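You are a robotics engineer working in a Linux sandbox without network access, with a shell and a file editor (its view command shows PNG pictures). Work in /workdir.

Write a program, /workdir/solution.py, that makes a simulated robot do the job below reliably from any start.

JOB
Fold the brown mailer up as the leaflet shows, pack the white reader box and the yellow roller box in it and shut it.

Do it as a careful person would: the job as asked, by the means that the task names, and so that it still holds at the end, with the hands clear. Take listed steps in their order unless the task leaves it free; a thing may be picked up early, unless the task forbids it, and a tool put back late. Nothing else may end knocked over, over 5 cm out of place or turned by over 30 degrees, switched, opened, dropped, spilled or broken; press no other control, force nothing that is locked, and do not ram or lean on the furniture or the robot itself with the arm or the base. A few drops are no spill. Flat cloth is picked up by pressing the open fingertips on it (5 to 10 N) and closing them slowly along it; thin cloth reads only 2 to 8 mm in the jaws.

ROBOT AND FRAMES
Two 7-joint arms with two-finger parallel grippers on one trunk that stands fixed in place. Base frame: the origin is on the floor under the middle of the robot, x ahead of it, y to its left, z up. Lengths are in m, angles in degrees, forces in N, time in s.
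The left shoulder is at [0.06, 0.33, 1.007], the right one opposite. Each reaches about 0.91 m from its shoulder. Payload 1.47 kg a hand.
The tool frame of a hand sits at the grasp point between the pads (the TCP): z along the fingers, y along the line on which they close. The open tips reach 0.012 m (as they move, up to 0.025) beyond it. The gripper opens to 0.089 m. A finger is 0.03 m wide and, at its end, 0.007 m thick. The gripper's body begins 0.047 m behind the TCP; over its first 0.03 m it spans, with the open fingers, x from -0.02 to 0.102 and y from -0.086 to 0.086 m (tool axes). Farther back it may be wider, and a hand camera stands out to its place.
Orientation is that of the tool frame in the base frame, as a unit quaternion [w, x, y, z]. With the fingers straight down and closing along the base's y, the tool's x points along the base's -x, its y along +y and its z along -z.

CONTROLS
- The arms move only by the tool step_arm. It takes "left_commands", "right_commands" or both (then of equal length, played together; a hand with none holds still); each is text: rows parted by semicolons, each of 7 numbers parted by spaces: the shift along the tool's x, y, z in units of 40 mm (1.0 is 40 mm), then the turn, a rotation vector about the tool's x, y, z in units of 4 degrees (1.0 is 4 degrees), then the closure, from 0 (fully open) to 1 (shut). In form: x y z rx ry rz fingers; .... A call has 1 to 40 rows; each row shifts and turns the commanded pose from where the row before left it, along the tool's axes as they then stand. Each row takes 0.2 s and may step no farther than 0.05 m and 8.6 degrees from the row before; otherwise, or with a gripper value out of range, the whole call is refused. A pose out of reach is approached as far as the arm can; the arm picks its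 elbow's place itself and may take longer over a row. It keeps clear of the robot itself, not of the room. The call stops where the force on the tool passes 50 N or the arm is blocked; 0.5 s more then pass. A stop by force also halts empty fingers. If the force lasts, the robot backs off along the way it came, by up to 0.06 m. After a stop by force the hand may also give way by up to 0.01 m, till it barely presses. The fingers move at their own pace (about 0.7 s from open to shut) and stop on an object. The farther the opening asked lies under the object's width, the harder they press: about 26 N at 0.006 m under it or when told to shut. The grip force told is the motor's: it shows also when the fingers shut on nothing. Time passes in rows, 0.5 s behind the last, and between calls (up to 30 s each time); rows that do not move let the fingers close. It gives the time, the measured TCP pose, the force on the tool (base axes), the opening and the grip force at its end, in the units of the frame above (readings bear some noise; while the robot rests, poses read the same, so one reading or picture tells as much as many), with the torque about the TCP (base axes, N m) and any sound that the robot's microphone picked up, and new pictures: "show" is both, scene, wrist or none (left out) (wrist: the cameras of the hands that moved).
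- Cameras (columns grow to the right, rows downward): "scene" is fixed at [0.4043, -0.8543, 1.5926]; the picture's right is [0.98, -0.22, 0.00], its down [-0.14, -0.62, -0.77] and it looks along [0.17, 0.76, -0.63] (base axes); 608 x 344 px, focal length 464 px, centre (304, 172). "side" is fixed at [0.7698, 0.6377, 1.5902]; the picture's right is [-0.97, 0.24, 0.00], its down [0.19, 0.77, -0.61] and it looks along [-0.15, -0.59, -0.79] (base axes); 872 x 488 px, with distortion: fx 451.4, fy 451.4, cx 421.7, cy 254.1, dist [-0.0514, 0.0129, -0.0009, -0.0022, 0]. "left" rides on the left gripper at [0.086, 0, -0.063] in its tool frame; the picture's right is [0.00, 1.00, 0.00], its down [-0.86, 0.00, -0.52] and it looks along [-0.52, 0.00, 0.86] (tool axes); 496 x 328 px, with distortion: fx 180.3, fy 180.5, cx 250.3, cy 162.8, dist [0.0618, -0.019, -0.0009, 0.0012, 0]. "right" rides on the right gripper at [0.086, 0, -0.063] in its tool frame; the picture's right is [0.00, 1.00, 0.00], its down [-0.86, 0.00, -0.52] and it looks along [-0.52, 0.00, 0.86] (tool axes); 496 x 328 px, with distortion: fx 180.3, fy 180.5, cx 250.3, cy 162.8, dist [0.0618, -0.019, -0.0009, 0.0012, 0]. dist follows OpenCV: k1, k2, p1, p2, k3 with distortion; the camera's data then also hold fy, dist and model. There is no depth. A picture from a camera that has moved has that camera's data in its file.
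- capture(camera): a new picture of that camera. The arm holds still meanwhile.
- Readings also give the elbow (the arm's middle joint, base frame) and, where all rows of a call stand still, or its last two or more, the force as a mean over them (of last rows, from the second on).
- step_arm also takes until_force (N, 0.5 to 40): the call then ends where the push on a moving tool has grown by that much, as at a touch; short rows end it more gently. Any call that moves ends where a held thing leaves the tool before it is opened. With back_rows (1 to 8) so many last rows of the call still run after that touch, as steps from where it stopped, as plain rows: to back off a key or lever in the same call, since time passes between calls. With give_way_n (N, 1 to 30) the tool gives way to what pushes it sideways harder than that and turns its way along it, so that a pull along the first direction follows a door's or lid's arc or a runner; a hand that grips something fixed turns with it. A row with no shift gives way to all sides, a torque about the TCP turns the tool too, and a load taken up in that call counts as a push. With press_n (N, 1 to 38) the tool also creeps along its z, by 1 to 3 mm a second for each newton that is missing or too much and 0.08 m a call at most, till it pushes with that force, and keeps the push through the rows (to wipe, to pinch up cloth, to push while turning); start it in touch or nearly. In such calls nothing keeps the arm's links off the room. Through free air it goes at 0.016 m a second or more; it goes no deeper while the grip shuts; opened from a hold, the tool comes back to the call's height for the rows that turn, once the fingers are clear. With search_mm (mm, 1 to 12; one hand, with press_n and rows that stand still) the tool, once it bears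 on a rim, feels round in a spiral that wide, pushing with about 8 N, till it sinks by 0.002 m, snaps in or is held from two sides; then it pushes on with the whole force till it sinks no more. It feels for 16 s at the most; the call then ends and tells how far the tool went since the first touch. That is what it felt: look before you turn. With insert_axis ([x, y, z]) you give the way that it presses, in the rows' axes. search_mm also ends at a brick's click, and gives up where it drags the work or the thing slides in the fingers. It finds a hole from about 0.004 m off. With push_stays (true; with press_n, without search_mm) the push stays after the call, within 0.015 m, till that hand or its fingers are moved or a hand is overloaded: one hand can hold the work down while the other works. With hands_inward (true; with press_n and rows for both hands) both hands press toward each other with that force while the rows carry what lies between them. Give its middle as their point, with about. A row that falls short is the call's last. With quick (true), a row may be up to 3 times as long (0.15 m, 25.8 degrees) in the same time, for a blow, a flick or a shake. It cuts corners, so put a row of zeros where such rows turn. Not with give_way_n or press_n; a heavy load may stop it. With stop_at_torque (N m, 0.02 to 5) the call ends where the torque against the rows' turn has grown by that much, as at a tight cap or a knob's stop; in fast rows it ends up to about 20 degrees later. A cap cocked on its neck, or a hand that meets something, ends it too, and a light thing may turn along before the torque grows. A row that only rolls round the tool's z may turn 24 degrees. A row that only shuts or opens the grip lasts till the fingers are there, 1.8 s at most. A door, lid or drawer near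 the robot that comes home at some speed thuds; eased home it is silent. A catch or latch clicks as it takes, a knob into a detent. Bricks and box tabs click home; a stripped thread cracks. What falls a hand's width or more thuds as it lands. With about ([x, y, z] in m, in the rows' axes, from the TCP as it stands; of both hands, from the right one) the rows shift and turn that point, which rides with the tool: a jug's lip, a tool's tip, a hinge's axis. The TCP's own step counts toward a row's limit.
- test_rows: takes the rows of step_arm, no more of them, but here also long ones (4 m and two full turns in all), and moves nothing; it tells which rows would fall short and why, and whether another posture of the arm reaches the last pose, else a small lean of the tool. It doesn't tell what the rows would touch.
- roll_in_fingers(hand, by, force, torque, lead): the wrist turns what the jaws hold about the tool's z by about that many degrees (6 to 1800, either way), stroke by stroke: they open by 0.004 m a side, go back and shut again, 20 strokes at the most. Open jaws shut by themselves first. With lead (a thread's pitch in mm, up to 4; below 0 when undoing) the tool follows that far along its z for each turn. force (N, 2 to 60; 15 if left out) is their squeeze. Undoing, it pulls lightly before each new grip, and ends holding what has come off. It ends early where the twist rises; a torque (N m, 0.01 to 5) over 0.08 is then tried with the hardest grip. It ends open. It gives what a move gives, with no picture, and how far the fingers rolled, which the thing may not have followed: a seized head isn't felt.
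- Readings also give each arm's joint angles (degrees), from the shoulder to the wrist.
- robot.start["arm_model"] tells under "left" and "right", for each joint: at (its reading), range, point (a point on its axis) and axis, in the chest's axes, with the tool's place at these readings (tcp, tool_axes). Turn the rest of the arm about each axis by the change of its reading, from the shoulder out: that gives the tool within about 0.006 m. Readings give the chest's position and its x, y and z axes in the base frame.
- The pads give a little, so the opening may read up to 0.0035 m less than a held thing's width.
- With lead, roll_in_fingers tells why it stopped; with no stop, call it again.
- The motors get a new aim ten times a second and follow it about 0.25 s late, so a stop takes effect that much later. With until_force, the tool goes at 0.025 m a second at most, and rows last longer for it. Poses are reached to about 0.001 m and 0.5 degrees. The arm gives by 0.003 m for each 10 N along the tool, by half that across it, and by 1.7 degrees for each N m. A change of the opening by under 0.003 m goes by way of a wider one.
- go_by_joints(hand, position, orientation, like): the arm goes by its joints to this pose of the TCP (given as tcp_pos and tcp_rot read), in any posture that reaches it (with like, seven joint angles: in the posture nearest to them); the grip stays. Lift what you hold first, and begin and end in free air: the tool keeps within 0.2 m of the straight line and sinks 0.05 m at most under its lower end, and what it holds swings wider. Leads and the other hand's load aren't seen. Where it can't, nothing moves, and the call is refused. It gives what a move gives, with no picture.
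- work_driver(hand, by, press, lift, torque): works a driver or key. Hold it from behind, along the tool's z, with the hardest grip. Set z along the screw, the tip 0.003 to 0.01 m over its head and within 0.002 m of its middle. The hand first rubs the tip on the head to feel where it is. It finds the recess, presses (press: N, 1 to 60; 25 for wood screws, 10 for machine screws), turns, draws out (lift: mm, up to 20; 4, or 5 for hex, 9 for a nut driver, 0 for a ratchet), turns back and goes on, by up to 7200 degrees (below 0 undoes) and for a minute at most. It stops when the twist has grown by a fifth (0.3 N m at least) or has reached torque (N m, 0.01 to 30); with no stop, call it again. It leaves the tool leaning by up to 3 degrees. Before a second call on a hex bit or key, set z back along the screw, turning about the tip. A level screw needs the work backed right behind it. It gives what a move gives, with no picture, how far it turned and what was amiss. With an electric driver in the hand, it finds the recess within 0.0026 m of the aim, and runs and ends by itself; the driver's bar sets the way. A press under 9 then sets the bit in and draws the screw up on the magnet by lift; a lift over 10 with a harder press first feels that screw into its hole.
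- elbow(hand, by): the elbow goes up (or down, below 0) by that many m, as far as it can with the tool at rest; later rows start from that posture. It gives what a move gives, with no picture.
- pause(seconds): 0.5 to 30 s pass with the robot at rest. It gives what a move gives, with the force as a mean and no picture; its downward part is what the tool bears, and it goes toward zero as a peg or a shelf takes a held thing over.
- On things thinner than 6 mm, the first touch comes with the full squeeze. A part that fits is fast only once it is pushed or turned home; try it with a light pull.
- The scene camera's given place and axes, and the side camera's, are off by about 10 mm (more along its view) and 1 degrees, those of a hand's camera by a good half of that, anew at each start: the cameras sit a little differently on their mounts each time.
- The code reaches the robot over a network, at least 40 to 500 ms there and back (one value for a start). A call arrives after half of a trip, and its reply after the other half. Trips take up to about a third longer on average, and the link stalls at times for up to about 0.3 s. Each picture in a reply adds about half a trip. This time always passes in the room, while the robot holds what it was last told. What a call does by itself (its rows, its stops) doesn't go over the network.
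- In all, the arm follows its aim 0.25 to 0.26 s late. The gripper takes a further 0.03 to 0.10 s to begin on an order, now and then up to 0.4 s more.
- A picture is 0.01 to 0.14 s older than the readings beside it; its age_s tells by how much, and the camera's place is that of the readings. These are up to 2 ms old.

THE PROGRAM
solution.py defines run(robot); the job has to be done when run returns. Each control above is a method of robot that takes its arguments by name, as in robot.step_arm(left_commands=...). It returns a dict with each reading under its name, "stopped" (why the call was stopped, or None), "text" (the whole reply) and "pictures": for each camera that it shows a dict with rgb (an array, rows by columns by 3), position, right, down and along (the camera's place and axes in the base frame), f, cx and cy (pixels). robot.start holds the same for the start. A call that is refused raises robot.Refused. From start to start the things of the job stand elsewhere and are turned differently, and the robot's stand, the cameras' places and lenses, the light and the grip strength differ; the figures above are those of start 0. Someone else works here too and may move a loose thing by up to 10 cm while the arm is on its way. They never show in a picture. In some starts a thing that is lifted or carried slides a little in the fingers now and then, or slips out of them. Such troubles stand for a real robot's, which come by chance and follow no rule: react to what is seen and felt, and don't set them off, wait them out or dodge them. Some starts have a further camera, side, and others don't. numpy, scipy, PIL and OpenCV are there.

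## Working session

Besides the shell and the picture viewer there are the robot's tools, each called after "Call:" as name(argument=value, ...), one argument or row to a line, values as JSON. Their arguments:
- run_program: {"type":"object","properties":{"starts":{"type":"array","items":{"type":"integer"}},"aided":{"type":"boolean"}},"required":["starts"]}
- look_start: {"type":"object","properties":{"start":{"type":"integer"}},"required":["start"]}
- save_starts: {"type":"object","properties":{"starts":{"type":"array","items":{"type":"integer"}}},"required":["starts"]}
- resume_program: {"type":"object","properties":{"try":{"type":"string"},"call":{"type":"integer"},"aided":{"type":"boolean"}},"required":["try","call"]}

Start 0 reads:
clock: 0.0
left_tcp_pos: [0.4518, 0.2844, 0.9964]
left_tcp_rot: [0.0, -0.001, 1.0, 0.0]
left_force: [0.2, 0.2, -0.8]
left_moment: [-0.03, 0.02, 0.01]
left_opening: 0.0889
left_grip_force: 0.0
left_joint angles: [76.0, -33.0, -57.6, 126.5, -28.5, 74.6, -148.7]
left_elbow: [0.0685, 0.4717, 1.2687]
right_tcp_pos: [0.476, -0.6359, 1.0045]
right_tcp_rot: [0.0, 0.0, 1.0, 0.0]
right_force: [-0.5, 0.9, -0.2]
right_moment: [0.02, -0.01, -0.02]
right_opening: 0.0888
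right_grip_force: 0.1
right_joint angles: [-33.5, 7.7, -3.1, 101.4, 0.4, 70.9, 143.3]
right_elbow: [0.1332, -0.3848, 1.29]
chest position: [0.0001, 0.0, 1.0071]
chest axes: [[1.0, 0.0004, 0.0], [-0.0004, 1.0, 0.0], [0.0, 0.0, 1.0]]
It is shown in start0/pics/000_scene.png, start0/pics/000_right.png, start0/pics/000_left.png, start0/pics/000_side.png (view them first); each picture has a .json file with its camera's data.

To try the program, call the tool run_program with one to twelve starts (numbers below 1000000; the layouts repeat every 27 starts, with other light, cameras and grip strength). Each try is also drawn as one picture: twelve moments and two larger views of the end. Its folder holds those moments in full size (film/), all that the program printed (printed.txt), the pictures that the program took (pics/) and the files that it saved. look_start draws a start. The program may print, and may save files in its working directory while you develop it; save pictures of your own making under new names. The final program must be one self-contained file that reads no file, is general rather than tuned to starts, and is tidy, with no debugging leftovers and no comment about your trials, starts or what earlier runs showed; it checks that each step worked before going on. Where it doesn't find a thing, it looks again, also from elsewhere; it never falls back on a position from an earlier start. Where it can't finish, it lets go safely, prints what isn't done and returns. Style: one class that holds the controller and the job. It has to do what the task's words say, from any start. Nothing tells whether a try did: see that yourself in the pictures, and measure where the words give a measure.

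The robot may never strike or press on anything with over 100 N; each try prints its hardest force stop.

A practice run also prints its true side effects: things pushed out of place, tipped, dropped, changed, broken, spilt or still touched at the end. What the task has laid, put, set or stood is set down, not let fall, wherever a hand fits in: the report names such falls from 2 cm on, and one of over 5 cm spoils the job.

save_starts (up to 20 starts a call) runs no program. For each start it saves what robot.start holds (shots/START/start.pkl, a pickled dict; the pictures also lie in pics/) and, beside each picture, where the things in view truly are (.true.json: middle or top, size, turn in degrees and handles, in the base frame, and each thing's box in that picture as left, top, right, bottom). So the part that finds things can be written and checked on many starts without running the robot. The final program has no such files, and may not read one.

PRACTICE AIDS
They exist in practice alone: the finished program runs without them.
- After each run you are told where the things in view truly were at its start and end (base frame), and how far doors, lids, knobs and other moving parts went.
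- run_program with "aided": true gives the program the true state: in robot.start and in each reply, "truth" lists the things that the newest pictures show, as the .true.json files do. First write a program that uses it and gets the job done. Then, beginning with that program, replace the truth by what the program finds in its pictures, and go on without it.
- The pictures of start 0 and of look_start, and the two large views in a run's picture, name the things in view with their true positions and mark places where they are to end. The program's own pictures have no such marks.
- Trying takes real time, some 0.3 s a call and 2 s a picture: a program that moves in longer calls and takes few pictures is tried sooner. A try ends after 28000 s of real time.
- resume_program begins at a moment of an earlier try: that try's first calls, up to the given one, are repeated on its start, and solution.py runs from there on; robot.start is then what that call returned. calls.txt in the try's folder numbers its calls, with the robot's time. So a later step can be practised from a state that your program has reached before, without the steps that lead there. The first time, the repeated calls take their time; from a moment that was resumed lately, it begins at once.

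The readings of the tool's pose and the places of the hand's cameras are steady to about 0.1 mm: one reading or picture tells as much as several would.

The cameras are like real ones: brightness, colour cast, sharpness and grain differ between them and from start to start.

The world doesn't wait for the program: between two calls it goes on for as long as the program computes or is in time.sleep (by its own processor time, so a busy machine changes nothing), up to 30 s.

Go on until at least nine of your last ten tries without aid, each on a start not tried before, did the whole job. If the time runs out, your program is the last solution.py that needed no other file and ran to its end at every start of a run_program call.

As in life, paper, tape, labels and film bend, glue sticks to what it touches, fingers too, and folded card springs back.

```bash
cd /workdir; ls -laR . | head -50; cat start0/pics/*.json; nproc; free -g; python3 -V
```

```text
.:
total 16
drwxr-xr-x  4 agent agent 4096 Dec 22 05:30 .
drwxr-xr-x 22 root  root  4096 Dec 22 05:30 ..
drwxr-xr-x  2 agent agent 4096 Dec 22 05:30 pics
drwxr-xr-x  3 agent agent 4096 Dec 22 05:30 start0

./pics:
total 8
drwxr-xr-x 2 agent agent 4096 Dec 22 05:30 .
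drwxr-xr-x 4 agent agent 4096 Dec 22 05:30 ..

./start0:
total 12
drwxr-xr-x 3 agent agent 4096 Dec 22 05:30 .
drwxr-xr-x 4 agent agent 4096 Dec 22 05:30 ..
drwxr-xr-x 2 agent agent 4096 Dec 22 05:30 pics

./start0/pics:
total 1272
drwxr-xr-x 2 agent agent   4096 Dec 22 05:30 .
drwxr-xr-x 3 agent agent   4096 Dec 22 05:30 ..
-rw-r--r-- 1 agent agent    272 Jan  1  1970 000_left.json
-rw-r--r-- 1 agent agent 234014 Jan  1  1970 000_left.png
-rw-r--r-- 1 agent agent    276 Jan  1  1970 000_right.json
-rw-r--r-- 1 agent agent 176234 Jan  1  1970 000_right.png
-rw-r--r-- 1 agent agent    199 Jan  1  1970 000_scene.json
-rw-r--r-- 1 agent agent 304248 Jan  1  1970 000_scene.png
-rw-r--r-- 1 agent agent    278 Jan  1  1970 000_side.json
-rw-r--r-- 1 agent agent 549289 Jan  1  1970 000_side.png
{"position": [0.3654, 0.2845, 1.06], "right": [-0.0007, 1.0, -0.0003], "down": [0.8556, 0.0007, 0.5175], "along": [0.5175, 0.0001, -0.8556], "f": 180.3, "cx": 250.3, "cy": 162.8, "fy": 180.5, "dist": [0.0618, -0.019, -0.0009, 0.0012, 0], "model": "radial", "age_s": 0.023}{"position": [0.3894, -0.6367, 1.0684], "right": [0.0002, 1.0, -0.0003], "down": [0.8559, -0.0001, 0.5171], "along": [0.5171, -0.0003, -0.8559], "f": 180.3, "cx": 250.3, "cy": 162.8, "fy": 180.5, "dist": [0.0618, -0.019, -0.0009, 0.0012, 0], "model": "radial", "age_s": 0.047}{"position": [0.4043, -0.8543, 1.5926], "right": [0.9763, -0.2165, 0.0], "down": [-0.1368, -0.6172, -0.7748], "along": [0.1677, 0.7565, -0.6322], "f": 464.0, "cx": 304.0, "cy": 172.0, "age_s": 0.111}{"position": [0.7698, 0.6377, 1.5902], "right": [-0.9697, 0.2445, 0.0], "down": [0.1942, 0.7704, -0.6073], "along": [-0.1485, -0.5888, -0.7945], "f": 451.4, "cx": 421.7, "cy": 254.1, "fy": 451.4, "dist": [-0.0514, 0.0129, -0.0009, -0.0022, 0], "model": "radial",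 "age_s": 0.097}2
               total        used        free      shared  buff/cache   available
Mem:               3           0           3           0           0           3
Swap:              0           0           0
Python 3.13.15
```

View /workdir/start0/pics/000_scene.png

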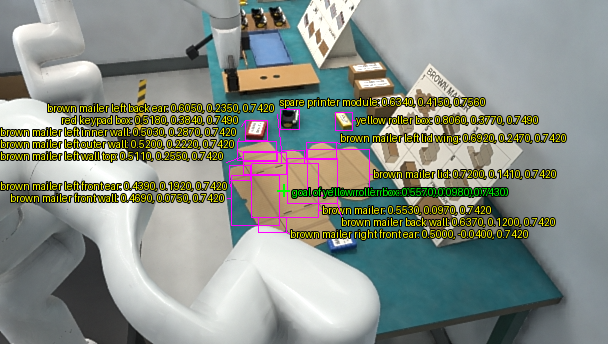

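View /workdir/start0/pics/000_side.png

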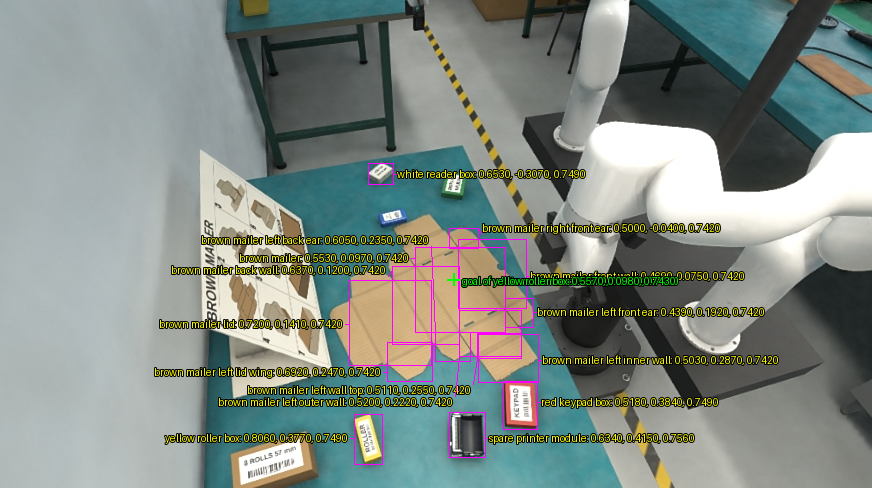

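View /workdir/start0/pics/000_left.png

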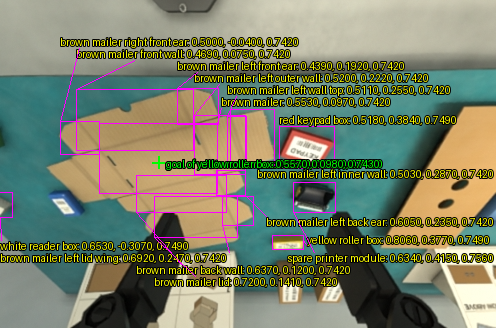

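View /workdir/start0/pics/000_right.png

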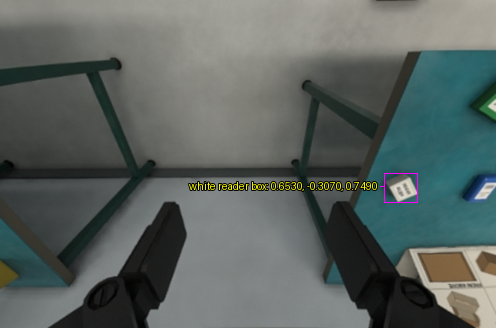

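Call:
save_starts(
  starts=[0,1,2,3,4,5,6,7,8,9,10,11,12,13,14,15,16,17,18,19],
)

```text
shots/0: start.pkl, pics/000_scene.true.json, pics/000_right.true.json, pics/000_left.true.json, pics/000_side.true.json
shots/1: start.pkl, pics/000_scene.true.json, pics/000_right.true.json, pics/000_left.true.json, pics/000_side.true.json
shots/2: start.pkl, pics/000_scene.true.json, pics/000_right.true.json, pics/000_left.true.json, pics/000_side.true.json
shots/3: start.pkl, pics/000_scene.true.json, pics/000_right.true.json, pics/000_left.true.json, pics/000_side.true.json
shots/4: start.pkl, pics/000_scene.true.json, pics/000_right.true.json, pics/000_left.true.json, pics/000_side.true.json
shots/5: start.pkl, pics/000_scene.true.json, pics/000_right.true.json, pics/000_left.true.json, pics/000_side.true.json
shots/6: start.pkl, pics/000_scene.true.json, pics/000_right.true.json, pics/000_left.true.json, pics/000_side.true.json
shots/7: start.pkl, pics/000_scene.true.json, pics/000_right.true.json, pics/000_left.true.json, pics/000_side.true.json
shots/8: start.pkl, pics/000_scene.true.json, pics/000_right.true.json, pics/000_left.true.json, pics/000_side.true.json
shots/9: start.pkl, pics/000_scene.true.json, pics/000_right.true.json, pics/000_left.true.json, pics/000_side.true.json
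shots/10: start.pkl, pics/000_scene.true.json, pics/000_right.true.json, pics/000_left.true.json, pics/000_side.true.json
shots/11: start.pkl, pics/000_scene.true.json, pics/000_right.true.json, pics/000_left.true.json, pics/000_side.true.json
shots/12: start.pkl, pics/000_scene.true.json, pics/000_right.true.json, pics/000_left.true.json, pics/000_side.true.json
shots/13: start.pkl, pics/000_scene.true.json, pics/000_right.true.json, pics/000_left.true.json, pics/000_side.true.json
shots/14: start.pkl, pics/000_scene.true.json, pics/000_right.true.json, pics/000_left.true.json, pics/000_side.true.json
shots/15: start.pkl, pics/000_scene.true.json, pics/000_right.true.json, pics/000_left.true.json, pics/000_side.true.json
shots/16: start.pkl, pics/000_scene.true.json, pics/000_right.true.json, pics/000_left.true.json, pics/000_side.true.json
shots/17: start.pkl, pics/000_scene.true.json, pics/000_right.true.json, pics/000_left.true.json, pics/000_side.true.json
shots/18: start.pkl, pics/000_scene.true.json, pics/000_right.true.json, pics/000_left.true.json, pics/000_side.true.json
shots/19: start.pkl, pics/000_scene.true.json, pics/000_right.true.json, pics/000_left.true.json, pics/000_side.true.json
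```

Call:
save_starts(
  starts=[20,21,22,23,24,25,26],
)

```text
shots/20: start.pkl, pics/000_scene.true.json, pics/000_right.true.json, pics/000_left.true.json, pics/000_side.true.json
shots/21: start.pkl, pics/000_scene.true.json, pics/000_right.true.json, pics/000_left.true.json, pics/000_side.true.json
shots/22: start.pkl, pics/000_scene.true.json, pics/000_right.true.json, pics/000_left.true.json, pics/000_side.true.json
shots/23: start.pkl, pics/000_scene.true.json, pics/000_right.true.json, pics/000_left.true.json, pics/000_side.true.json
shots/24: start.pkl, pics/000_scene.true.json, pics/000_right.true.json, pics/000_left.true.json, pics/000_side.true.json
shots/25: start.pkl, pics/000_scene.true.json, pics/000_right.true.json, pics/000_left.true.json, pics/000_side.true.json
shots/26: start.pkl, pics/000_scene.true.json, pics/000_right.true.json, pics/000_left.true.json, pics/000_side.true.json
```

```bash
cd /workdir; ls shots/0 shots/0/pics; python3 -c "
import json
for c in ['side','left']:
    d=json.load(open(f'shots/0/pics/000_{c}.true.json'))
    print(type(d))
    for x in (d if isinstance(d,list) else d.items()): print(x)
"; python3 -c "
import pickle
d=pickle.load(open('shots/0/start.pkl','rb'))
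for k,v in d.items():
    if k=='pictures':
        for c,p in v.items(): print(c,{a:(b.shape if hasattr(b,'shape') and a=='rgb' else b) for a,b in p.items()})
    else: print(k,':',v)
"; pip list 2>/dev/null
```

```text
shots/0:
pics
start.pkl

shots/0/pics:
000_left.json
000_left.png
000_left.true.json
000_right.json
000_right.png
000_right.true.json
000_scene.json
000_scene.png
000_scene.true.json
000_side.json
000_side.png
000_side.true.json
<class 'dict'>
('time_s', 0.0)
('things', [{'name': 'brown mailer', 'centre': [0.553, 0.097, 0.742], 'size': [0.196, 0.113, 0.003], 'yaw': -75.0, 'tilt': 0, 'foot_top_z': [0.74, 0.743], 'box': [415, 247, 505, 332]}, {'name': 'white reader box', 'centre': [0.653, -0.307, 0.749], 'size': [0.056, 0.04, 0.018], 'yaw': 39.0, 'tilt': 0, 'foot_top_z': [0.74, 0.758], 'box': [368, 163, 393, 184]}, {'name': 'brown mailer inside', 'top': [0.557, 0.098, 0.743], 'size': [0.152, 0.086], 'yaw': -75.0}, {'name': 'yellow roller box', 'centre': [0.806, 0.377, 0.749], 'size': [0.078, 0.03, 0.018], 'yaw': -85.0, 'tilt': 0, 'foot_top_z': [0.74, 0.758], 'box': [354, 414, 382, 464]}, {'name': 'brown mailer left inner wall', 'centre': [0.503, 0.287, 0.742], 'handles': [[0.497, 0.309, 0.742]], 'moves': 'turns', 'axis': [0.97, 0.25, 0.0], 'pivot': [0.51, 0.258, 0.742], 'now': -0.0, 'shut_open': [90.0, 0.0], 'box': [478, 334, 538, 382]}, {'name': 'brown mailer left wall top', 'centre': [0.511, 0.255, 0.742], 'moves': 'turns', 'axis': [0.97, 0.25, 0.0], 'pivot': [0.512, 0.251, 0.742], 'now': -0.0, 'shut_open': [90.0, 0.0], 'box': [477, 333, 521, 358]}, {'name': 'brown mailer left outer wall', 'centre': [0.52, 0.222, 0.742], 'moves': 'turns', 'axis': [0.97, 0.25, 0.0], 'pivot': [0.528, 0.192, 0.742], 'now': 0.0, 'shut_open': [90.0, 0.0], 'box': [459, 310, 521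, 356]}, {'name': 'brown mailer left front ear', 'centre': [0.439, 0.192, 0.742], 'handles': [[0.438, 0.211, 0.742]], 'moves': 'turns', 'axis': [0.97, 0.25, 0.0], 'pivot': [0.444, 0.167, 0.742], 'now': -0.0, 'shut_open': [90.0, 0.0], 'box': [505, 298, 533, 327]}, {'name': 'red keypad box', 'centre': [0.518, 0.384, 0.749], 'size': [0.082, 0.056, 0.018], 'yaw': -108.0, 'tilt': 0, 'foot_top_z': [0.74, 0.758], 'box': [503, 381, 537, 429]}, {'name': 'brown mailer left back ear', 'centre': [0.605, 0.235, 0.742], 'handles': [[0.596, 0.253, 0.742]], 'moves': 'turns', 'axis': [0.97, 0.25, 0.0], 'pivot': [0.613, 0.211, 0.742], 'now': -0.0, 'shut_open': [90.0, 0.0], 'box': [435, 332, 470, 361]}, {'name': 'brown mailer front wall', 'centre': [0.469, 0.075, 0.742], 'moves': 'turns', 'axis': [-0.25, 0.97, 0.0], 'pivot': [0.498, 0.083, 0.742], 'now': -0.0, 'shut_open': [90.0, 0.0], 'box': [458, 239, 526, 308]}, {'name': 'spare printer module', 'centre': [0.634, 0.415, 0.756], 'size': [0.071, 0.06, 0.032], 'yaw': -105.0, 'tilt': 0, 'foot_top_z': [0.74, 0.772], 'box': [449, 412, 485, 457]}, {'name': 'brown mailer left lid wing', 'centre': [0.692, 0.247, 0.742], 'handles': [[0.698, 0.271, 0.742]], 'moves': 'turns', 'axis': [0.97, 0.25, 0.0], 'pivot': [0.696, 0.225, 0.742], 'now': -0.0, 'shut_open': [90.0, 0.0], 'box': [387, 342, 432, 381]}, {'name': 'brown mailer back wall', 'centre': [0.637, 0.12, 0.742], 'moves': 'turns', 'axis': [0.25, -0.97, 0.0], 'pivot': [0.607, 0.112, 0.742], 'now': 0.0, 'shut_open': [90.0, 0.0], 'box': [392, 266, 459, 344]}, {'name': 'brown mailer lid', 'centre': [0.72, 0.141, 0.742], 'moves': 'turns', 'axis': [0.25, -0.97, 0.0], 'pivot': [0.666, 0.127, 0.742], 'now': -0.0, 'shut_open': [90.0, 0.0], 'box': [349, 280, 431, 365]}, {'name': 'brown mailer right front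 ear', 'centre': [0.5, -0.04, 0.742], 'handles': [[0.509, -0.058, 0.742]], 'moves': 'turns', 'axis': [-0.97, -0.25, 0.0], 'pivot': [0.492, -0.017, 0.742], 'now': -0.0, 'shut_open': [90.0, 0.0], 'box': [449, 228, 478, 248]}])
<class 'dict'>
('time_s', 0.0)
('things', [{'name': 'brown mailer', 'centre': [0.553, 0.097, 0.742], 'size': [0.196, 0.113, 0.003], 'yaw': -75.0, 'tilt': 0, 'foot_top_z': [0.74, 0.743], 'box': [99, 123, 217, 193]}, {'name': 'white reader box', 'centre': [0.653, -0.307, 0.749], 'size': [0.056, 0.04, 0.018], 'yaw': 39.0, 'tilt': 0, 'foot_top_z': [0.74, 0.758], 'box': [-9, 192, 12, 217]}, {'name': 'brown mailer inside', 'top': [0.557, 0.098, 0.743], 'size': [0.152, 0.086], 'yaw': -75.0}, {'name': 'yellow roller box', 'centre': [0.806, 0.377, 0.749], 'size': [0.078, 0.03, 0.018], 'yaw': -85.0, 'tilt': 0, 'foot_top_z': [0.74, 0.758], 'box': [272, 235, 303, 249]}, {'name': 'brown mailer left inner wall', 'centre': [0.503, 0.287, 0.742], 'handles': [[0.497, 0.309, 0.742]], 'moves': 'turns', 'axis': [0.97, 0.25, 0.0], 'pivot': [0.51, 0.258, 0.742], 'now': -0.0, 'shut_open': [90.0, 0.0], 'box': [230, 109, 274, 166]}, {'name': 'brown mailer left wall top', 'centre': [0.511, 0.255, 0.742], 'moves': 'turns', 'axis': [0.97, 0.25, 0.0], 'pivot': [0.512, 0.251, 0.742], 'now': -0.0, 'shut_open': [90.0, 0.0], 'box': [227, 116, 246, 167]}, {'name': 'brown mailer left outer wall', 'centre': [0.52, 0.222, 0.742], 'moves': 'turns', 'axis': [0.97, 0.25, 0.0], 'pivot': [0.528, 0.192, 0.742], 'now': 0.0, 'shut_open': [90.0, 0.0], 'box': [194, 115, 245, 174]}, {'name': 'brown mailer left front ear', 'centre': [0.439, 0.192, 0.742], 'handles': [[0.438, 0.211, 0.742]], 'moves': 'turns', 'axis': [0.97, 0.25, 0.0], 'pivot': [0.444, 0.167, 0.742], 'now': -0.0, 'shut_open': [90.0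, 0.0], 'box': [177, 88, 218, 124]}, {'name': 'red keypad box', 'centre': [0.518, 0.384, 0.749], 'size': [0.082, 0.056, 0.018], 'yaw': -108.0, 'tilt': 0, 'foot_top_z': [0.74, 0.758], 'box': [279, 126, 334, 168]}, {'name': 'brown mailer left back ear', 'centre': [0.605, 0.235, 0.742], 'handles': [[0.596, 0.253, 0.742]], 'moves': 'turns', 'axis': [0.97, 0.25, 0.0], 'pivot': [0.613, 0.211, 0.742], 'now': -0.0, 'shut_open': [90.0, 0.0], 'box': [216, 170, 245, 195]}, {'name': 'brown mailer front wall', 'centre': [0.469, 0.075, 0.742], 'moves': 'turns', 'axis': [-0.25, 0.97, 0.0], 'pivot': [0.498, 0.083, 0.742], 'now': -0.0, 'shut_open': [90.0, 0.0], 'box': [76, 89, 193, 150]}, {'name': 'spare printer module', 'centre': [0.634, 0.415, 0.756], 'size': [0.071, 0.06, 0.032], 'yaw': -105.0, 'tilt': 0, 'foot_top_z': [0.74, 0.772], 'box': [293, 182, 335, 212]}, {'name': 'brown mailer left lid wing', 'centre': [0.692, 0.247, 0.742], 'handles': [[0.698, 0.271, 0.742]], 'moves': 'turns', 'axis': [0.97, 0.25, 0.0], 'pivot': [0.696, 0.225, 0.742], 'now': -0.0, 'shut_open': [90.0, 0.0], 'box': [222, 196, 253, 225]}, {'name': 'brown mailer back wall', 'centre': [0.637, 0.12, 0.742], 'moves': 'turns', 'axis': [0.25, -0.97, 0.0], 'pivot': [0.607, 0.112, 0.742], 'now': 0.0, 'shut_open': [90.0, 0.0], 'box': [136, 175, 226, 212]}, {'name': 'brown mailer lid', 'centre': [0.72, 0.141, 0.742], 'moves': 'turns', 'axis': [0.25, -0.97, 0.0], 'pivot': [0.666, 0.127, 0.742], 'now': -0.0, 'shut_open': [90.0, 0.0], 'box': [154, 196, 237, 237]}, {'name': 'brown mailer right front ear', 'centre': [0.5, -0.04, 0.742], 'handles': [[0.509, -0.058, 0.742]], 'moves': 'turns', 'axis': [-0.97, -0.25, 0.0], 'pivot': [0.492, -0.017, 0.742], 'now': -0.0, 'shut_open': [90.0, 0.0], 'box': [60, 121, 99, 154]}])
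stopped : None
text : clock: 0.0
left_tcp_pos: [0.4518, 0.2844, 0.9964]
left_tcp_rot: [0.0, -0.001, 1.0, 0.0]
left_force: [0.2, 0.2, -0.8]
left_moment: [-0.03, 0.02, 0.01]
left_opening: 0.0889
left_grip_force: 0.0
left_joint angles: [76.0, -33.0, -57.6, 126.5, -28.5, 74.6, -148.7]
left_elbow: [0.0685, 0.4717, 1.2687]
right_tcp_pos: [0.476, -0.6359, 1.0045]
right_tcp_rot: [0.0, 0.0, 1.0, 0.0]
right_force: [-0.5, 0.9, -0.2]
right_moment: [0.02, -0.01, -0.02]
right_opening: 0.0888
right_grip_force: 0.1
right_joint angles: [-33.5, 7.7, -3.1, 101.4, 0.4, 70.9, 143.3]
right_elbow: [0.1332, -0.3848, 1.29]
chest position: [0.0001, 0.0, 1.0071]
chest axes: [[1.0, 0.0004, 0.0], [-0.0004, 1.0, 0.0], [0.0, 0.0, 1.0]]
clock : 0.0
left_tcp_pos : [0.4518, 0.2844, 0.9964]
left_tcp_rot : [0.0, -0.001, 1.0, 0.0]
left_force : [0.2, 0.2, -0.8]
left_moment : [-0.03, 0.02, 0.01]
left_opening : 0.0889
left_grip_force : 0.0
left_joint angles : [76.0, -33.0, -57.6, 126.5, -28.5, 74.6, -148.7]
left_elbow : [0.0685, 0.4717, 1.2687]
right_tcp_pos : [0.476, -0.6359, 1.0045]
right_tcp_rot : [0.0, 0.0, 1.0, 0.0]
right_force : [-0.5, 0.9, -0.2]
right_moment : [0.02, -0.01, -0.02]
right_opening : 0.0888
right_grip_force : 0.1
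right_joint angles : [-33.5, 7.7, -3.1, 101.4, 0.4, 70.9, 143.3]
right_elbow : [0.1332, -0.3848, 1.29]
chest position : [0.0001, 0.0, 1.0071]
chest axes : [[1.0, 0.0004, 0.0], [-0.0004, 1.0, 0.0], [0.0, 0.0, 1.0]]
scene {'position': array([ 0.4043, -0.8543,  1.5926]), 'right': array([ 0.9763, -0.2165,  0.    ]), 'down': array([-0.1368, -0.6172, -0.7748]), 'along': array([ 0.1677,  0.7565, -0.6322]), 'f': 464.0, 'cx': 304.0, 'cy': 172.0, 'age_s': 0.111, 'rgb': (344, 608, 3)}
right {'position': array([ 0.3894, -0.6367,  1.0684]), 'right': array([ 2.e-04,  1.e+00, -3.e-04]), 'down': array([ 8.559e-01, -1.000e-04,  5.171e-01]), 'along': array([ 5.171e-01, -3.000e-04, -8.559e-01]), 'f': 180.3, 'cx': 250.3, 'cy': 162.8, 'fy': 180.5, 'dist': array([ 0.0618, -0.019 , -0.0009,  0.0012,  0.    ]), 'model': 'radial', 'age_s': 0.047, 'rgb': (328, 496, 3)}
left {'position': array([0.3654, 0.2845, 1.06  ]), 'right': array([-7.e-04,  1.e+00, -3.e-04]), 'down': array([8.556e-01, 7.000e-04, 5.175e-01]), 'along': array([ 5.175e-01,  1.000e-04, -8.556e-01]), 'f': 180.3, 'cx': 250.3, 'cy': 162.8, 'fy': 180.5, 'dist': array([ 0.0618, -0.019 , -0.0009,  0.0012,  0.    ]), 'model': 'radial', 'age_s': 0.023, 'rgb': (328, 496, 3)}
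side {'position': array([0.7698, 0.6377, 1.5902]), 'right': array([-0.9697,  0.2445,  0.    ]), 'down': array([ 0.1942,  0.7704, -0.6073]), 'along': array([-0.1485, -0.5888, -0.7945]), 'f': 451.4, 'cx': 421.7, 'cy': 254.1, 'fy': 451.4, 'dist': array([-0.0514,  0.0129, -0.0009, -0.0022,  0.    ]), 'model': 'radial', 'age_s': 0.097, 'rgb': (488, 872, 3)}
arm_model : {'left': {'at': [75.96, -32.98, -57.61, 126.52, -28.49, 74.64, -148.73], 'range': [[-175.0, 175.0], [-116.0, 118.0], [-175.0, 175.0], [-3.0, 181.0], [-175.0, 175.0], [-95.0, 178.0], [-175.0, 175.0]], 'point': [[0.06, 0.33, 0.0], [0.06, 0.33, 0.0], [0.0213, 0.4847, 0.2458], [0.07, 0.4726, 0.2611], [0.387, 0.3236, 0.2361], [0.387, 0.3236, 0.2361], [0.452, 0.2842, 0.1391]], 'axis': [[0.0, 0.0, -1.0], [0.9701, 0.2427, 0.0], [0.1321, -0.5281, -0.8389], [0.3479, 0.8171, -0.4596], [-0.8246, 0.5, 0.2648], [0.5186, 0.855, 0.0004], [-0.0004, -0.0002, 1.0]], 'slides': [False, False, False, False, False, False, False], 'tcp': [0.4521, 0.2842, -0.0107], 'tool_axes': [[-1.0, -0.0007, -0.0004], [-0.0007, 1.0, 0.0002], [0.0004, 0.0002, -1.0]]}, 'right': {'at': [-33.46, 7.69, -3.1, 101.43, 0.44, 70.89, 143.32], 'range': [[-175.0, 175.0], [-116.0, 118.0], [-175.0, 175.0], [-3.0, 181.0], [-175.0, 175.0], [-95.0, 178.0], [-175.0, 175.0]], 'point': [[0.06, -0.33, 0.0], [0.06, -0.33, 0.0], [0.0927, -0.3516, 0.2904], [0.1345, -0.3826, 0.2833], [0.4147, -0.5906, 0.2444], [0.4147, -0.5906, 0.2444], [0.4757, -0.636, 0.1474]], 'axis': [[0.0, 0.0, 1.0], [0.5514, 0.8342, 0.0], [0.1117, -0.0738, 0.991], [0.5953, 0.8034, -0.0072], [0.7578, -0.5644, -0.3274], [0.5974, 0.802, 0.0], [0.0, 0.0, -1.0]], 'slides': [False, False, False, False, False, False, False], 'tcp': [0.4757, -0.636, -0.0024], 'tool_axes': [[-1.0, 0.0, 0.0], [0.0, 1.0, 0.0], [0.0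, 0.0, -1.0]]}}
```

```bash
cd /workdir; mkdir -p v; python3 -c "
from PIL import Image
im=Image.open('shots/0/pics/000_side.png').crop((180,130,600,488)); im=im.resize((im.width*3,im.height*3),Image.LANCZOS); im.save('v/a.png')
im=Image.open('shots/0/pics/000_left.png'); im=im.resize((im.width*3,im.height*3),Image.LANCZOS); im.save('v/b.png')
"
python3 - <<'E'
import json,pickle,numpy as np
for s in range(27):
    d=pickle.load(open(f'/workdir/shots/{s}/start.pkl','rb'))
    T={}
    for c in d['pictures']:
        for t in json.load(open(f'/workdir/shots/{s}/pics/000_{c}.true.json'))['things']:
            T[t['name']]=t
    print(s,list(d['pictures']),d['left_tcp_pos'],d['right_tcp_pos'],d['chest position'])
    for n,t in T.items():
        if 'moves' not in t: print('    ',n,t.get('centre',t.get('top')),t['size'],t['yaw'])
E
```

```text
0 ['scene', 'right', 'left', 'side'] [0.4518, 0.2844, 0.9964] [0.476, -0.6359, 1.0045] [0.0001, 0.0, 1.0071]
     brown mailer [0.553, 0.097, 0.742] [0.196, 0.113, 0.003] -75.0
     white reader box [0.653, -0.307, 0.749] [0.056, 0.04, 0.018] 39.0
     brown mailer inside [0.557, 0.098, 0.743] [0.152, 0.086] -75.0
     yellow roller box [0.806, 0.377, 0.749] [0.078, 0.03, 0.018] -85.0
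     red keypad box [0.518, 0.384, 0.749] [0.082, 0.056, 0.018] -108.0
     spare printer module [0.634, 0.415, 0.756] [0.071, 0.06, 0.032] -105.0
1 ['scene', 'right', 'left', 'side'] [0.4605, 0.2019, 1.0126] [0.33, -0.6256, 1.0098] [0.0, -0.0, 1.007]
     brown mailer [0.382, -0.059, 0.741] [0.196, 0.113, 0.003] -111.0
     white reader box [0.61, -0.215, 0.752] [0.056, 0.04, 0.018] 88.0
     brown mailer inside [0.385, -0.061, 0.743] [0.152, 0.086] -111.0
     yellow roller box [0.493, 0.211, 0.749] [0.078, 0.03, 0.018] 64.0
     spare printer module [0.341, 0.176, 0.756] [0.071, 0.06, 0.032] -90.0
     red keypad box [0.33, 0.313, 0.749] [0.082, 0.056, 0.018] -130.0
     green display box [0.365, -0.389, 0.749] [0.082, 0.056, 0.018] -90.0
2 ['scene', 'right', 'left', 'side'] [0.3468, 0.6096, 1.041] [0.4454, -0.6733, 1.0216] [0.0, 0.0001, 1.007]
     brown mailer [0.509, -0.014, 0.741] [0.196, 0.113, 0.003] -93.0
     white reader box [0.779, -0.224, 0.749] [0.056, 0.04, 0.018] 12.0
     brown mailer inside [0.513, -0.014, 0.743] [0.152, 0.086] -93.0
     yellow roller box [0.747, 0.332, 0.749] [0.078, 0.03, 0.018] -137.0
     cover sheet [0.61, 0.62, 0.776] [0.34, 0.152, 0.003] 0.0
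     sheet rest [0.61, 0.62, 0.757] [0.24, 0.09, 0.035] 0.0
     short divider [0.48, 0.92, 0.756] [0.136, 0.003, 0.022] -90.0
     green display box [0.485, -0.333, 0.749] [0.082, 0.056, 0.018] -99.0
     red keypad box [0.47, 0.306, 0.749] [0.082, 0.056, 0.018] -119.0
3 ['scene', 'right', 'left', 'side'] [0.4211, 0.192, 1.0222] [0.5513, -0.3073, 1.014] [0.0001, 0.0001, 1.007]
     brown mailer [0.461, -0.008, 0.741] [0.196, 0.113, 0.003] -109.0
     white reader box [0.656, -0.273, 0.749] [0.056, 0.04, 0.018] 163.0
     brown mailer inside [0.465, -0.009, 0.743] [0.152, 0.086] -109.0
     yellow roller box [0.631, 0.191, 0.749] [0.078, 0.03, 0.018] 133.0
     green display box [0.559, -0.332, 0.749] [0.082, 0.056, 0.018] -79.0
     blue battery [0.526, -0.248, 0.749] [0.038, 0.068, 0.018] -93.0
     red keypad box [0.452, 0.357, 0.749] [0.082, 0.056, 0.018] -69.0
     spare printer module [0.553, 0.352, 0.756] [0.071, 0.06, 0.032] -99.0
4 ['scene', 'right', 'left', 'side'] [0.3086, 0.644, 1.0218] [0.3909, -0.5558, 1.0745] [0.0, -0.0002, 1.007]
     brown mailer [0.514, 0.111, 0.741] [0.196, 0.113, 0.003] -93.0
     white reader box [0.703, -0.194, 0.749] [0.056, 0.04, 0.018] 62.0
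     brown mailer inside [0.518, 0.11, 0.743] [0.152, 0.086] -93.0
     yellow roller box [0.736, 0.317, 0.749] [0.078, 0.03, 0.018] 137.0
     cover sheet [0.56, 0.67, 0.776] [0.34, 0.152, 0.003] 0.0
     sheet rest [0.56, 0.67, 0.757] [0.24, 0.09, 0.035] 0.0
     red keypad box [0.503, 0.412, 0.749] [0.082, 0.056, 0.018] -91.0
     short divider [0.46, 0.97, 0.756] [0.136, 0.003, 0.022] -90.0
     green display box [0.405, -0.256, 0.749] [0.082, 0.056, 0.018] -71.0
     divider rack [0.445, 0.97, 0.746] [0.12, 0.112, 0.013] -90.0
5 ['scene', 'right', 'left', 'side'] [0.3883, 0.2522, 1.0862] [0.4669, -0.6474, 1.0079] [-0.0002, -0.0001, 1.0071]
     brown mailer [0.505, 0.07, 0.742] [0.196, 0.113, 0.003] 132.0
     white reader box [0.675, -0.211, 0.749] [0.056, 0.04, 0.018] -83.0
     brown mailer inside [0.502, 0.068, 0.743] [0.152, 0.086] 132.0
     yellow roller box [0.659, 0.252, 0.749] [0.078, 0.03, 0.018] 127.0
     red keypad box [0.399, 0.324, 0.749] [0.082, 0.056, 0.018] -106.0
     spare printer module [0.552, 0.366, 0.756] [0.071, 0.06, 0.032] -102.0
     blue battery [0.485, -0.307, 0.749] [0.038, 0.068, 0.018] -76.0
6 ['scene', 'right', 'left', 'side'] [0.388, 0.252, 1.0704] [0.4069, -0.53, 1.066] [-0.0, 0.0001, 1.0069]
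     brown mailer [0.41, 0.093, 0.741] [0.196, 0.113, 0.003] -71.0
     white reader box [0.678, -0.098, 0.749] [0.056, 0.04, 0.018] -18.0
     brown mailer inside [0.414, 0.094, 0.743] [0.152, 0.086] -71.0
     yellow roller box [0.63, 0.405, 0.749] [0.078, 0.03, 0.018] -57.0
     red keypad box [0.427, 0.408, 0.749] [0.082, 0.056, 0.018] -116.0
     spare printer module [0.53, 0.42, 0.756] [0.071, 0.06, 0.032] -56.0
     green display box [0.373, -0.282, 0.749] [0.082, 0.056, 0.018] -111.0
7 ['scene', 'right', 'left', 'side'] [0.5158, 0.7547, 0.9758] [0.4968, -0.2556, 1.0144] [-0.0001, -0.0001, 1.0071]
     brown mailer [0.493, -0.002, 0.741] [0.196, 0.113, 0.003] -129.0
     white reader box [0.644, -0.285, 0.749] [0.056, 0.04, 0.018] 55.0
     brown mailer inside [0.496, -0.005, 0.743] [0.152, 0.086] -129.0
     yellow roller box [0.726, 0.296, 0.749] [0.078, 0.03, 0.018] 117.0
     short divider [0.4, 0.87, 0.756] [0.136, 0.003, 0.022] -90.0
     divider rack [0.445, 0.87, 0.746] [0.12, 0.112, 0.013] -90.0
     cover sheet [0.56, 0.57, 0.776] [0.34, 0.152, 0.003] 0.0
     green display box [0.488, -0.354, 0.749] [0.082, 0.056, 0.018] -81.0
     sheet rest [0.56, 0.57, 0.757] [0.24, 0.09, 0.035] 0.0
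     blue battery [0.584, -0.369, 0.749] [0.038, 0.068, 0.018] -113.0
8 ['scene', 'right', 'left', 'side'] [0.4252, 0.1827, 1.0657] [0.3392, -0.6173, 1.0231] [0.0002, 0.0002, 1.007]
     brown mailer [0.346, -0.018, 0.741] [0.196, 0.113, 0.003] -106.0
     white reader box [0.62, -0.309, 0.749] [0.056, 0.04, 0.018] -151.0
     brown mailer inside [0.349, -0.019, 0.743] [0.152, 0.086] -106.0
     yellow roller box [0.616, 0.249, 0.749] [0.078, 0.03, 0.018] 117.0
     spare printer module [0.439, 0.268, 0.756] [0.071, 0.06, 0.032] -81.0
     red keypad box [0.305, 0.319, 0.749] [0.082, 0.056, 0.018] -91.0
     green display box [0.356, -0.305, 0.749] [0.082, 0.056, 0.018] -52.0
9 ['scene', 'right', 'left', 'side'] [0.4658, 0.6487, 1.0512] [0.3955, -0.2407, 1.0818] [0.0001, 0.0, 1.0072]
     brown mailer [0.462, -0.068, 0.741] [0.196, 0.113, 0.003] -61.0
     white reader box [0.686, -0.3, 0.749] [0.056, 0.04, 0.018] 10.0
     brown mailer inside [0.466, -0.066, 0.743] [0.152, 0.086] -61.0
     yellow roller box [0.681, 0.27, 0.749] [0.078, 0.03, 0.018] 75.0
     cover sheet [0.56, 0.52, 0.776] [0.34, 0.152, 0.003] 0.0
     sheet rest [0.56, 0.52, 0.757] [0.24, 0.09, 0.035] 0.0
     short divider [0.4, 0.82, 0.756] [0.136, 0.003, 0.022] -90.0
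     green display box [0.454, -0.321, 0.749] [0.082, 0.056, 0.018] -90.0
     divider rack [0.445, 0.82, 0.746] [0.12, 0.112, 0.013] -90.0
10 ['scene', 'right', 'left', 'side'] [0.3168, 0.6375, 1.0152] [0.4384, -0.148, 1.0255] [-0.0001, -0.0001, 1.0069]
     brown mailer [0.458, 0.056, 0.741] [0.196, 0.113, 0.003] -94.0
     white reader box [0.737, -0.111, 0.749] [0.056, 0.04, 0.018] 122.0
     brown mailer inside [0.462, 0.056, 0.743] [0.152, 0.086] -94.0
     yellow roller box [0.664, 0.29, 0.749] [0.078, 0.03, 0.018] 0.0
     green display box [0.462, -0.271, 0.749] [0.082, 0.056, 0.018] -105.0
     cover sheet [0.56, 0.67, 0.776] [0.34, 0.152, 0.003] 0.0
     blue battery [0.647, -0.195, 0.749] [0.038, 0.068, 0.018] -126.0
     sheet rest [0.56, 0.67, 0.757] [0.24, 0.09, 0.035] 0.0
11 ['scene', 'right', 'left', 'side'] [0.3393, 0.617, 1.0424] [0.4545, -0.6628, 1.0385] [0.0, -0.0001, 1.007]
     brown mailer [0.515, 0.021, 0.741] [0.196, 0.113, 0.003] -70.0
     white reader box [0.763, -0.198, 0.749] [0.056, 0.04, 0.018] 150.0
     brown mailer inside [0.518, 0.022, 0.743] [0.152, 0.086] -70.0
     yellow roller box [0.7, 0.282, 0.749] [0.078, 0.03, 0.018] -122.0
     cover sheet [0.61, 0.62, 0.776] [0.34, 0.152, 0.003] 0.0
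     sheet rest [0.61, 0.62, 0.757] [0.24, 0.09, 0.035] 0.0
     red keypad box [0.459, 0.33, 0.749] [0.082, 0.056, 0.018] -98.0
     short divider [0.48, 0.92, 0.756] [0.136, 0.003, 0.022] -90.0
     green display box [0.481, -0.325, 0.749] [0.082, 0.056, 0.018] -89.0
12 ['scene', 'right', 'left', 'side'] [0.4424, 0.1347, 1.0639] [0.6176, -0.2083, 0.9776] [-0.0, 0.0, 1.0071]
     brown mailer [0.496, 0.009, 0.741] [0.196, 0.113, 0.003] -115.0
     white reader box [0.755, -0.285, 0.749] [0.056, 0.04, 0.018] -19.0
     brown mailer inside [0.5, 0.007, 0.743] [0.152, 0.086] -115.0
     yellow roller box [0.657, 0.246, 0.749] [0.078, 0.03, 0.018] -92.0
     blue battery [0.617, -0.255, 0.749] [0.038, 0.068, 0.018] -96.0
     green display box [0.492, -0.255, 0.749] [0.082, 0.056, 0.018] -110.0
13 ['scene', 'right', 'left', 'side'] [0.3354, 0.6208, 1.0134] [0.4588, -0.6575, 0.99] [0.0001, -0.0, 1.0071]
     brown mailer [0.469, 0.032, 0.742] [0.196, 0.113, 0.003] -121.0
     white reader box [0.608, -0.239, 0.749] [0.056, 0.04, 0.018] 18.0
     brown mailer inside [0.473, 0.03, 0.743] [0.152, 0.086] -121.0
     yellow roller box [0.616, 0.311, 0.749] [0.078, 0.03, 0.018] 131.0
     cover sheet [0.51, 0.57, 0.776] [0.34, 0.152, 0.003] 0.0
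     sheet rest [0.51, 0.57, 0.757] [0.24, 0.09, 0.035] 0.0
     short divider [0.41, 0.87, 0.756] [0.136, 0.003, 0.022] -90.0
     divider rack [0.395, 0.87, 0.746] [0.12, 0.112, 0.013] -90.0
     green display box [0.394, -0.383, 0.749] [0.082, 0.056, 0.018] -77.0
     blue battery [0.538, -0.371, 0.749] [0.038, 0.068, 0.018] -103.0
     spare printer module [0.503, 0.299, 0.756] [0.071, 0.06, 0.032] -77.0
14 ['scene', 'right', 'left', 'side'] [0.3553, 0.6004, 1.0238] [0.4051, -0.224, 1.0771] [-0.0, -0.0003, 1.0071]
     brown mailer [0.469, -0.015, 0.741] [0.196, 0.113, 0.003] -110.0
     white reader box [0.589, -0.269, 0.749] [0.056, 0.04, 0.018] -141.0
     brown mailer inside [0.472, -0.016, 0.743] [0.152, 0.086] -110.0
     yellow roller box [0.705, 0.291, 0.749] [0.078, 0.03, 0.018] -120.0
     cover sheet [0.56, 0.57, 0.776] [0.34, 0.152, 0.003] 0.0
     sheet rest [0.56, 0.57, 0.757] [0.24, 0.09, 0.035] 0.0
     green display box [0.433, -0.33, 0.749] [0.082, 0.056, 0.018] -118.0
     short divider [0.46, 0.87, 0.756] [0.136, 0.003, 0.022] -90.0
15 ['scene', 'right', 'left', 'side'] [0.2858, 0.6604, 1.0814] [0.5349, -0.0898, 1.0321] [0.0, -0.0, 1.0069]
     brown mailer [0.482, 0.138, 0.741] [0.196, 0.113, 0.003] -88.0
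     white reader box [0.618, -0.132, 0.749] [0.056, 0.04, 0.018] -2.0
     brown mailer inside [0.486, 0.138, 0.743] [0.152, 0.086] -88.0
     yellow roller box [0.704, 0.342, 0.749] [0.078, 0.03, 0.018] -111.0
     blue battery [0.489, -0.214, 0.749] [0.038, 0.068, 0.018] -124.0
     green display box [0.381, -0.211, 0.749] [0.082, 0.056, 0.018] -63.0
     cover sheet [0.51, 0.72, 0.776] [0.34, 0.152, 0.003] 0.0
16 ['scene', 'right', 'left', 'side'] [0.446, 0.1233, 1.0583] [0.4765, -0.296, 1.0156] [-0.0001, 0.0, 1.007]
     brown mailer [0.45, -0.04, 0.741] [0.196, 0.113, 0.003] -103.0
     white reader box [0.631, -0.291, 0.749] [0.056, 0.04, 0.018] 25.0
     brown mailer inside [0.454, -0.041, 0.743] [0.152, 0.086] -103.0
     yellow roller box [0.653, 0.212, 0.749] [0.078, 0.03, 0.018] -100.0
     green display box [0.471, -0.347, 0.749] [0.082, 0.056, 0.018] -57.0
     blue battery [0.669, -0.214, 0.749] [0.038, 0.068, 0.018] -91.0
17 ['scene', 'right', 'left', 'side'] [0.3307, 0.6251, 1.0379] [0.3736, -0.5789, 1.0764] [-0.0001, -0.0001, 1.0071]
     brown mailer [0.538, 0.065, 0.741] [0.196, 0.113, 0.003] -116.0
     white reader box [0.76, -0.213, 0.749] [0.056, 0.04, 0.018] 151.0
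     brown mailer inside [0.541, 0.064, 0.743] [0.152, 0.086] -116.0
     yellow roller box [0.84, 0.272, 0.749] [0.078, 0.03, 0.018] -24.0
     cover sheet [0.61, 0.62, 0.776] [0.34, 0.152, 0.003] 0.0
     sheet rest [0.61, 0.62, 0.757] [0.24, 0.09, 0.035] 0.0
     red keypad box [0.472, 0.351, 0.749] [0.082, 0.056, 0.018] -114.0
     short divider [0.51, 0.92, 0.756] [0.136, 0.003, 0.022] -90.0
     divider rack [0.495, 0.92, 0.746] [0.12, 0.112, 0.013] -90.0
18 ['scene', 'right', 'left', 'side'] [0.3431, 0.6133, 1.0306] [0.4498, -0.6681, 1.0577] [-0.0, 0.0, 1.0071]
     brown mailer [0.461, 0.033, 0.741] [0.196, 0.113, 0.003] -118.0
     white reader box [0.71, -0.218, 0.749] [0.056, 0.04, 0.018] 77.0
     brown mailer inside [0.465, 0.032, 0.743] [0.152, 0.086] -118.0
     yellow roller box [0.74, 0.22, 0.749] [0.078, 0.03, 0.018] 11.0
     cover sheet [0.56, 0.62, 0.776] [0.34, 0.152, 0.003] 0.0
     sheet rest [0.56, 0.62, 0.757] [0.24, 0.09, 0.035] 0.0
     short divider [0.46, 0.92, 0.756] [0.136, 0.003, 0.022] -90.0
     spare printer module [0.56, 0.376, 0.756] [0.071, 0.06, 0.032] -57.0
     divider rack [0.445, 0.92, 0.746] [0.12, 0.112, 0.013] -90.0
     red keypad box [0.442, 0.291, 0.749] [0.082, 0.056, 0.018] -72.0
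19 ['scene', 'right', 'left', 'side'] [0.4059, 0.2219, 1.0378] [0.4574, -0.6595, 1.0393] [0.0, 0.0, 1.0071]
     brown mailer [0.536, 0.055, 0.741] [0.196, 0.113, 0.003] -102.0
     white reader box [0.74, -0.265, 0.749] [0.056, 0.04, 0.018] -59.0
     brown mailer inside [0.54, 0.054, 0.743] [0.152, 0.086] -102.0
     yellow roller box [0.785, 0.282, 0.749] [0.078, 0.03, 0.018] -109.0
     red keypad box [0.556, 0.357, 0.749] [0.082, 0.056, 0.018] -105.0
     spare printer module [0.686, 0.26, 0.756] [0.071, 0.06, 0.032] -62.0
20 ['scene', 'right', 'left', 'side'] [0.429, 0.1739, 1.012] [0.332, -0.6239, 1.03] [0.0003, 0.0, 1.0069]
     brown mailer [0.485, -0.08, 0.742] [0.196, 0.113, 0.003] -26.0
     white reader box [0.587, -0.321, 0.749] [0.056, 0.04, 0.018] 26.0
     brown mailer inside [0.487, -0.077, 0.743] [0.152, 0.086] -26.0
     yellow roller box [0.63, 0.359, 0.749] [0.078, 0.03, 0.018] -174.0
     spare printer module [0.521, 0.285, 0.756] [0.071, 0.06, 0.032] -96.0
     red keypad box [0.302, 0.241, 0.749] [0.082, 0.056, 0.018] -97.0
21 ['scene', 'right', 'left', 'side'] [0.4448, 0.1277, 1.0439] [0.4306, -0.1693, 1.0171] [-0.0001, 0.0001, 1.0072]
     brown mailer [0.459, 0.015, 0.741] [0.196, 0.113, 0.003] -100.0
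     white reader box [0.54, -0.377, 0.749] [0.056, 0.04, 0.018] 156.0
     brown mailer inside [0.463, 0.015, 0.743] [0.152, 0.086] -100.0
     yellow roller box [0.611, 0.243, 0.749] [0.078, 0.03, 0.018] -39.0
     green display box [0.444, -0.296, 0.749] [0.082, 0.056, 0.018] -114.0
     blue battery [0.575, -0.187, 0.749] [0.038, 0.068, 0.018] -74.0
22 ['scene', 'right', 'left', 'side'] [0.2935, 0.6556, 1.0494] [0.3841, -0.0769, 1.0813] [0.0001, 0.0, 1.0071]
     brown mailer [0.485, 0.101, 0.741] [0.196, 0.113, 0.003] -81.0
     white reader box [0.663, -0.079, 0.749] [0.056, 0.04, 0.018] -125.0
     brown mailer inside [0.489, 0.102, 0.743] [0.152, 0.086] -81.0
     yellow roller box [0.667, 0.336, 0.749] [0.078, 0.03, 0.018] -172.0
     green display box [0.381, -0.144, 0.749] [0.082, 0.056, 0.018] -98.0
     cover sheet [0.51, 0.72, 0.776] [0.34, 0.152, 0.003] 0.0
     sheet rest [0.51, 0.72, 0.757] [0.24, 0.09, 0.035] 0.0
     blue battery [0.548, -0.191, 0.749] [0.038, 0.068, 0.018] -111.0
     red keypad box [0.383, 0.375, 0.749] [0.082, 0.056, 0.018] -60.0
23 ['scene', 'right', 'left', 'side'] [0.4608, 0.1792, 1.0725] [0.4308, -0.1689, 1.0064] [0.0001, -0.0001, 1.007]
     brown mailer [0.399, 0.017, 0.741] [0.196, 0.113, 0.003] -82.0
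     white reader box [0.59, -0.342, 0.749] [0.056, 0.04, 0.018] 76.0
     brown mailer inside [0.403, 0.018, 0.743] [0.152, 0.086] -82.0
     yellow roller box [0.522, 0.253, 0.749] [0.078, 0.03, 0.018] -177.0
     blue battery [0.524, -0.26, 0.749] [0.038, 0.068, 0.018] -69.0
     green display box [0.373, -0.324, 0.749] [0.082, 0.056, 0.018] -102.0
24 ['scene', 'right', 'left', 'side'] [0.4852, 0.6224, 0.9752] [0.4087, -0.2943, 1.0814] [-0.0, 0.0001, 1.007]
     brown mailer [0.405, -0.097, 0.741] [0.196, 0.113, 0.003] -71.0
     white reader box [0.663, -0.306, 0.749] [0.056, 0.04, 0.018] 5.0
     brown mailer inside [0.408, -0.096, 0.743] [0.152, 0.086] -71.0
     yellow roller box [0.692, 0.213, 0.749] [0.078, 0.03, 0.018] -141.0
     cover sheet [0.51, 0.52, 0.776] [0.34, 0.152, 0.003] 0.0
     sheet rest [0.51, 0.52, 0.757] [0.24, 0.09, 0.035] 0.0
     short divider [0.35, 0.82, 0.756] [0.136, 0.003, 0.022] -90.0
     divider rack [0.395, 0.82, 0.746] [0.12, 0.112, 0.013] -90.0
     green display box [0.359, -0.342, 0.749] [0.082, 0.056, 0.018] -68.0
25 ['scene', 'right', 'left', 'side'] [0.4314, 0.2456, 1.0096] [0.4243, -0.1847, 1.0697] [0.0001, 0.0001, 1.007]
     brown mailer [0.459, 0.057, 0.741] [0.196, 0.113, 0.003] -91.0
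     white reader box [0.629, -0.264, 0.749] [0.056, 0.04, 0.018] 149.0
     brown mailer inside [0.463, 0.057, 0.743] [0.152, 0.086] -91.0
     yellow roller box [0.692, 0.27, 0.749] [0.078, 0.03, 0.018] 108.0
     red keypad box [0.508, 0.344, 0.749] [0.082, 0.056, 0.018] -99.0
     spare printer module [0.607, 0.294, 0.756] [0.071, 0.06, 0.032] -68.0
26 ['scene', 'right', 'left', 'side'] [0.3038, 0.6477, 1.0685] [0.4906, -0.6146, 0.9907] [-0.0, -0.0001, 1.007]
     brown mailer [0.578, 0.096, 0.741] [0.196, 0.113, 0.003] -93.0
     white reader box [0.743, -0.184, 0.749] [0.056, 0.04, 0.018] 39.0
     brown mailer inside [0.582, 0.095, 0.743] [0.152, 0.086] -93.0
     yellow roller box [0.777, 0.443, 0.749] [0.078, 0.03, 0.018] 89.0
```

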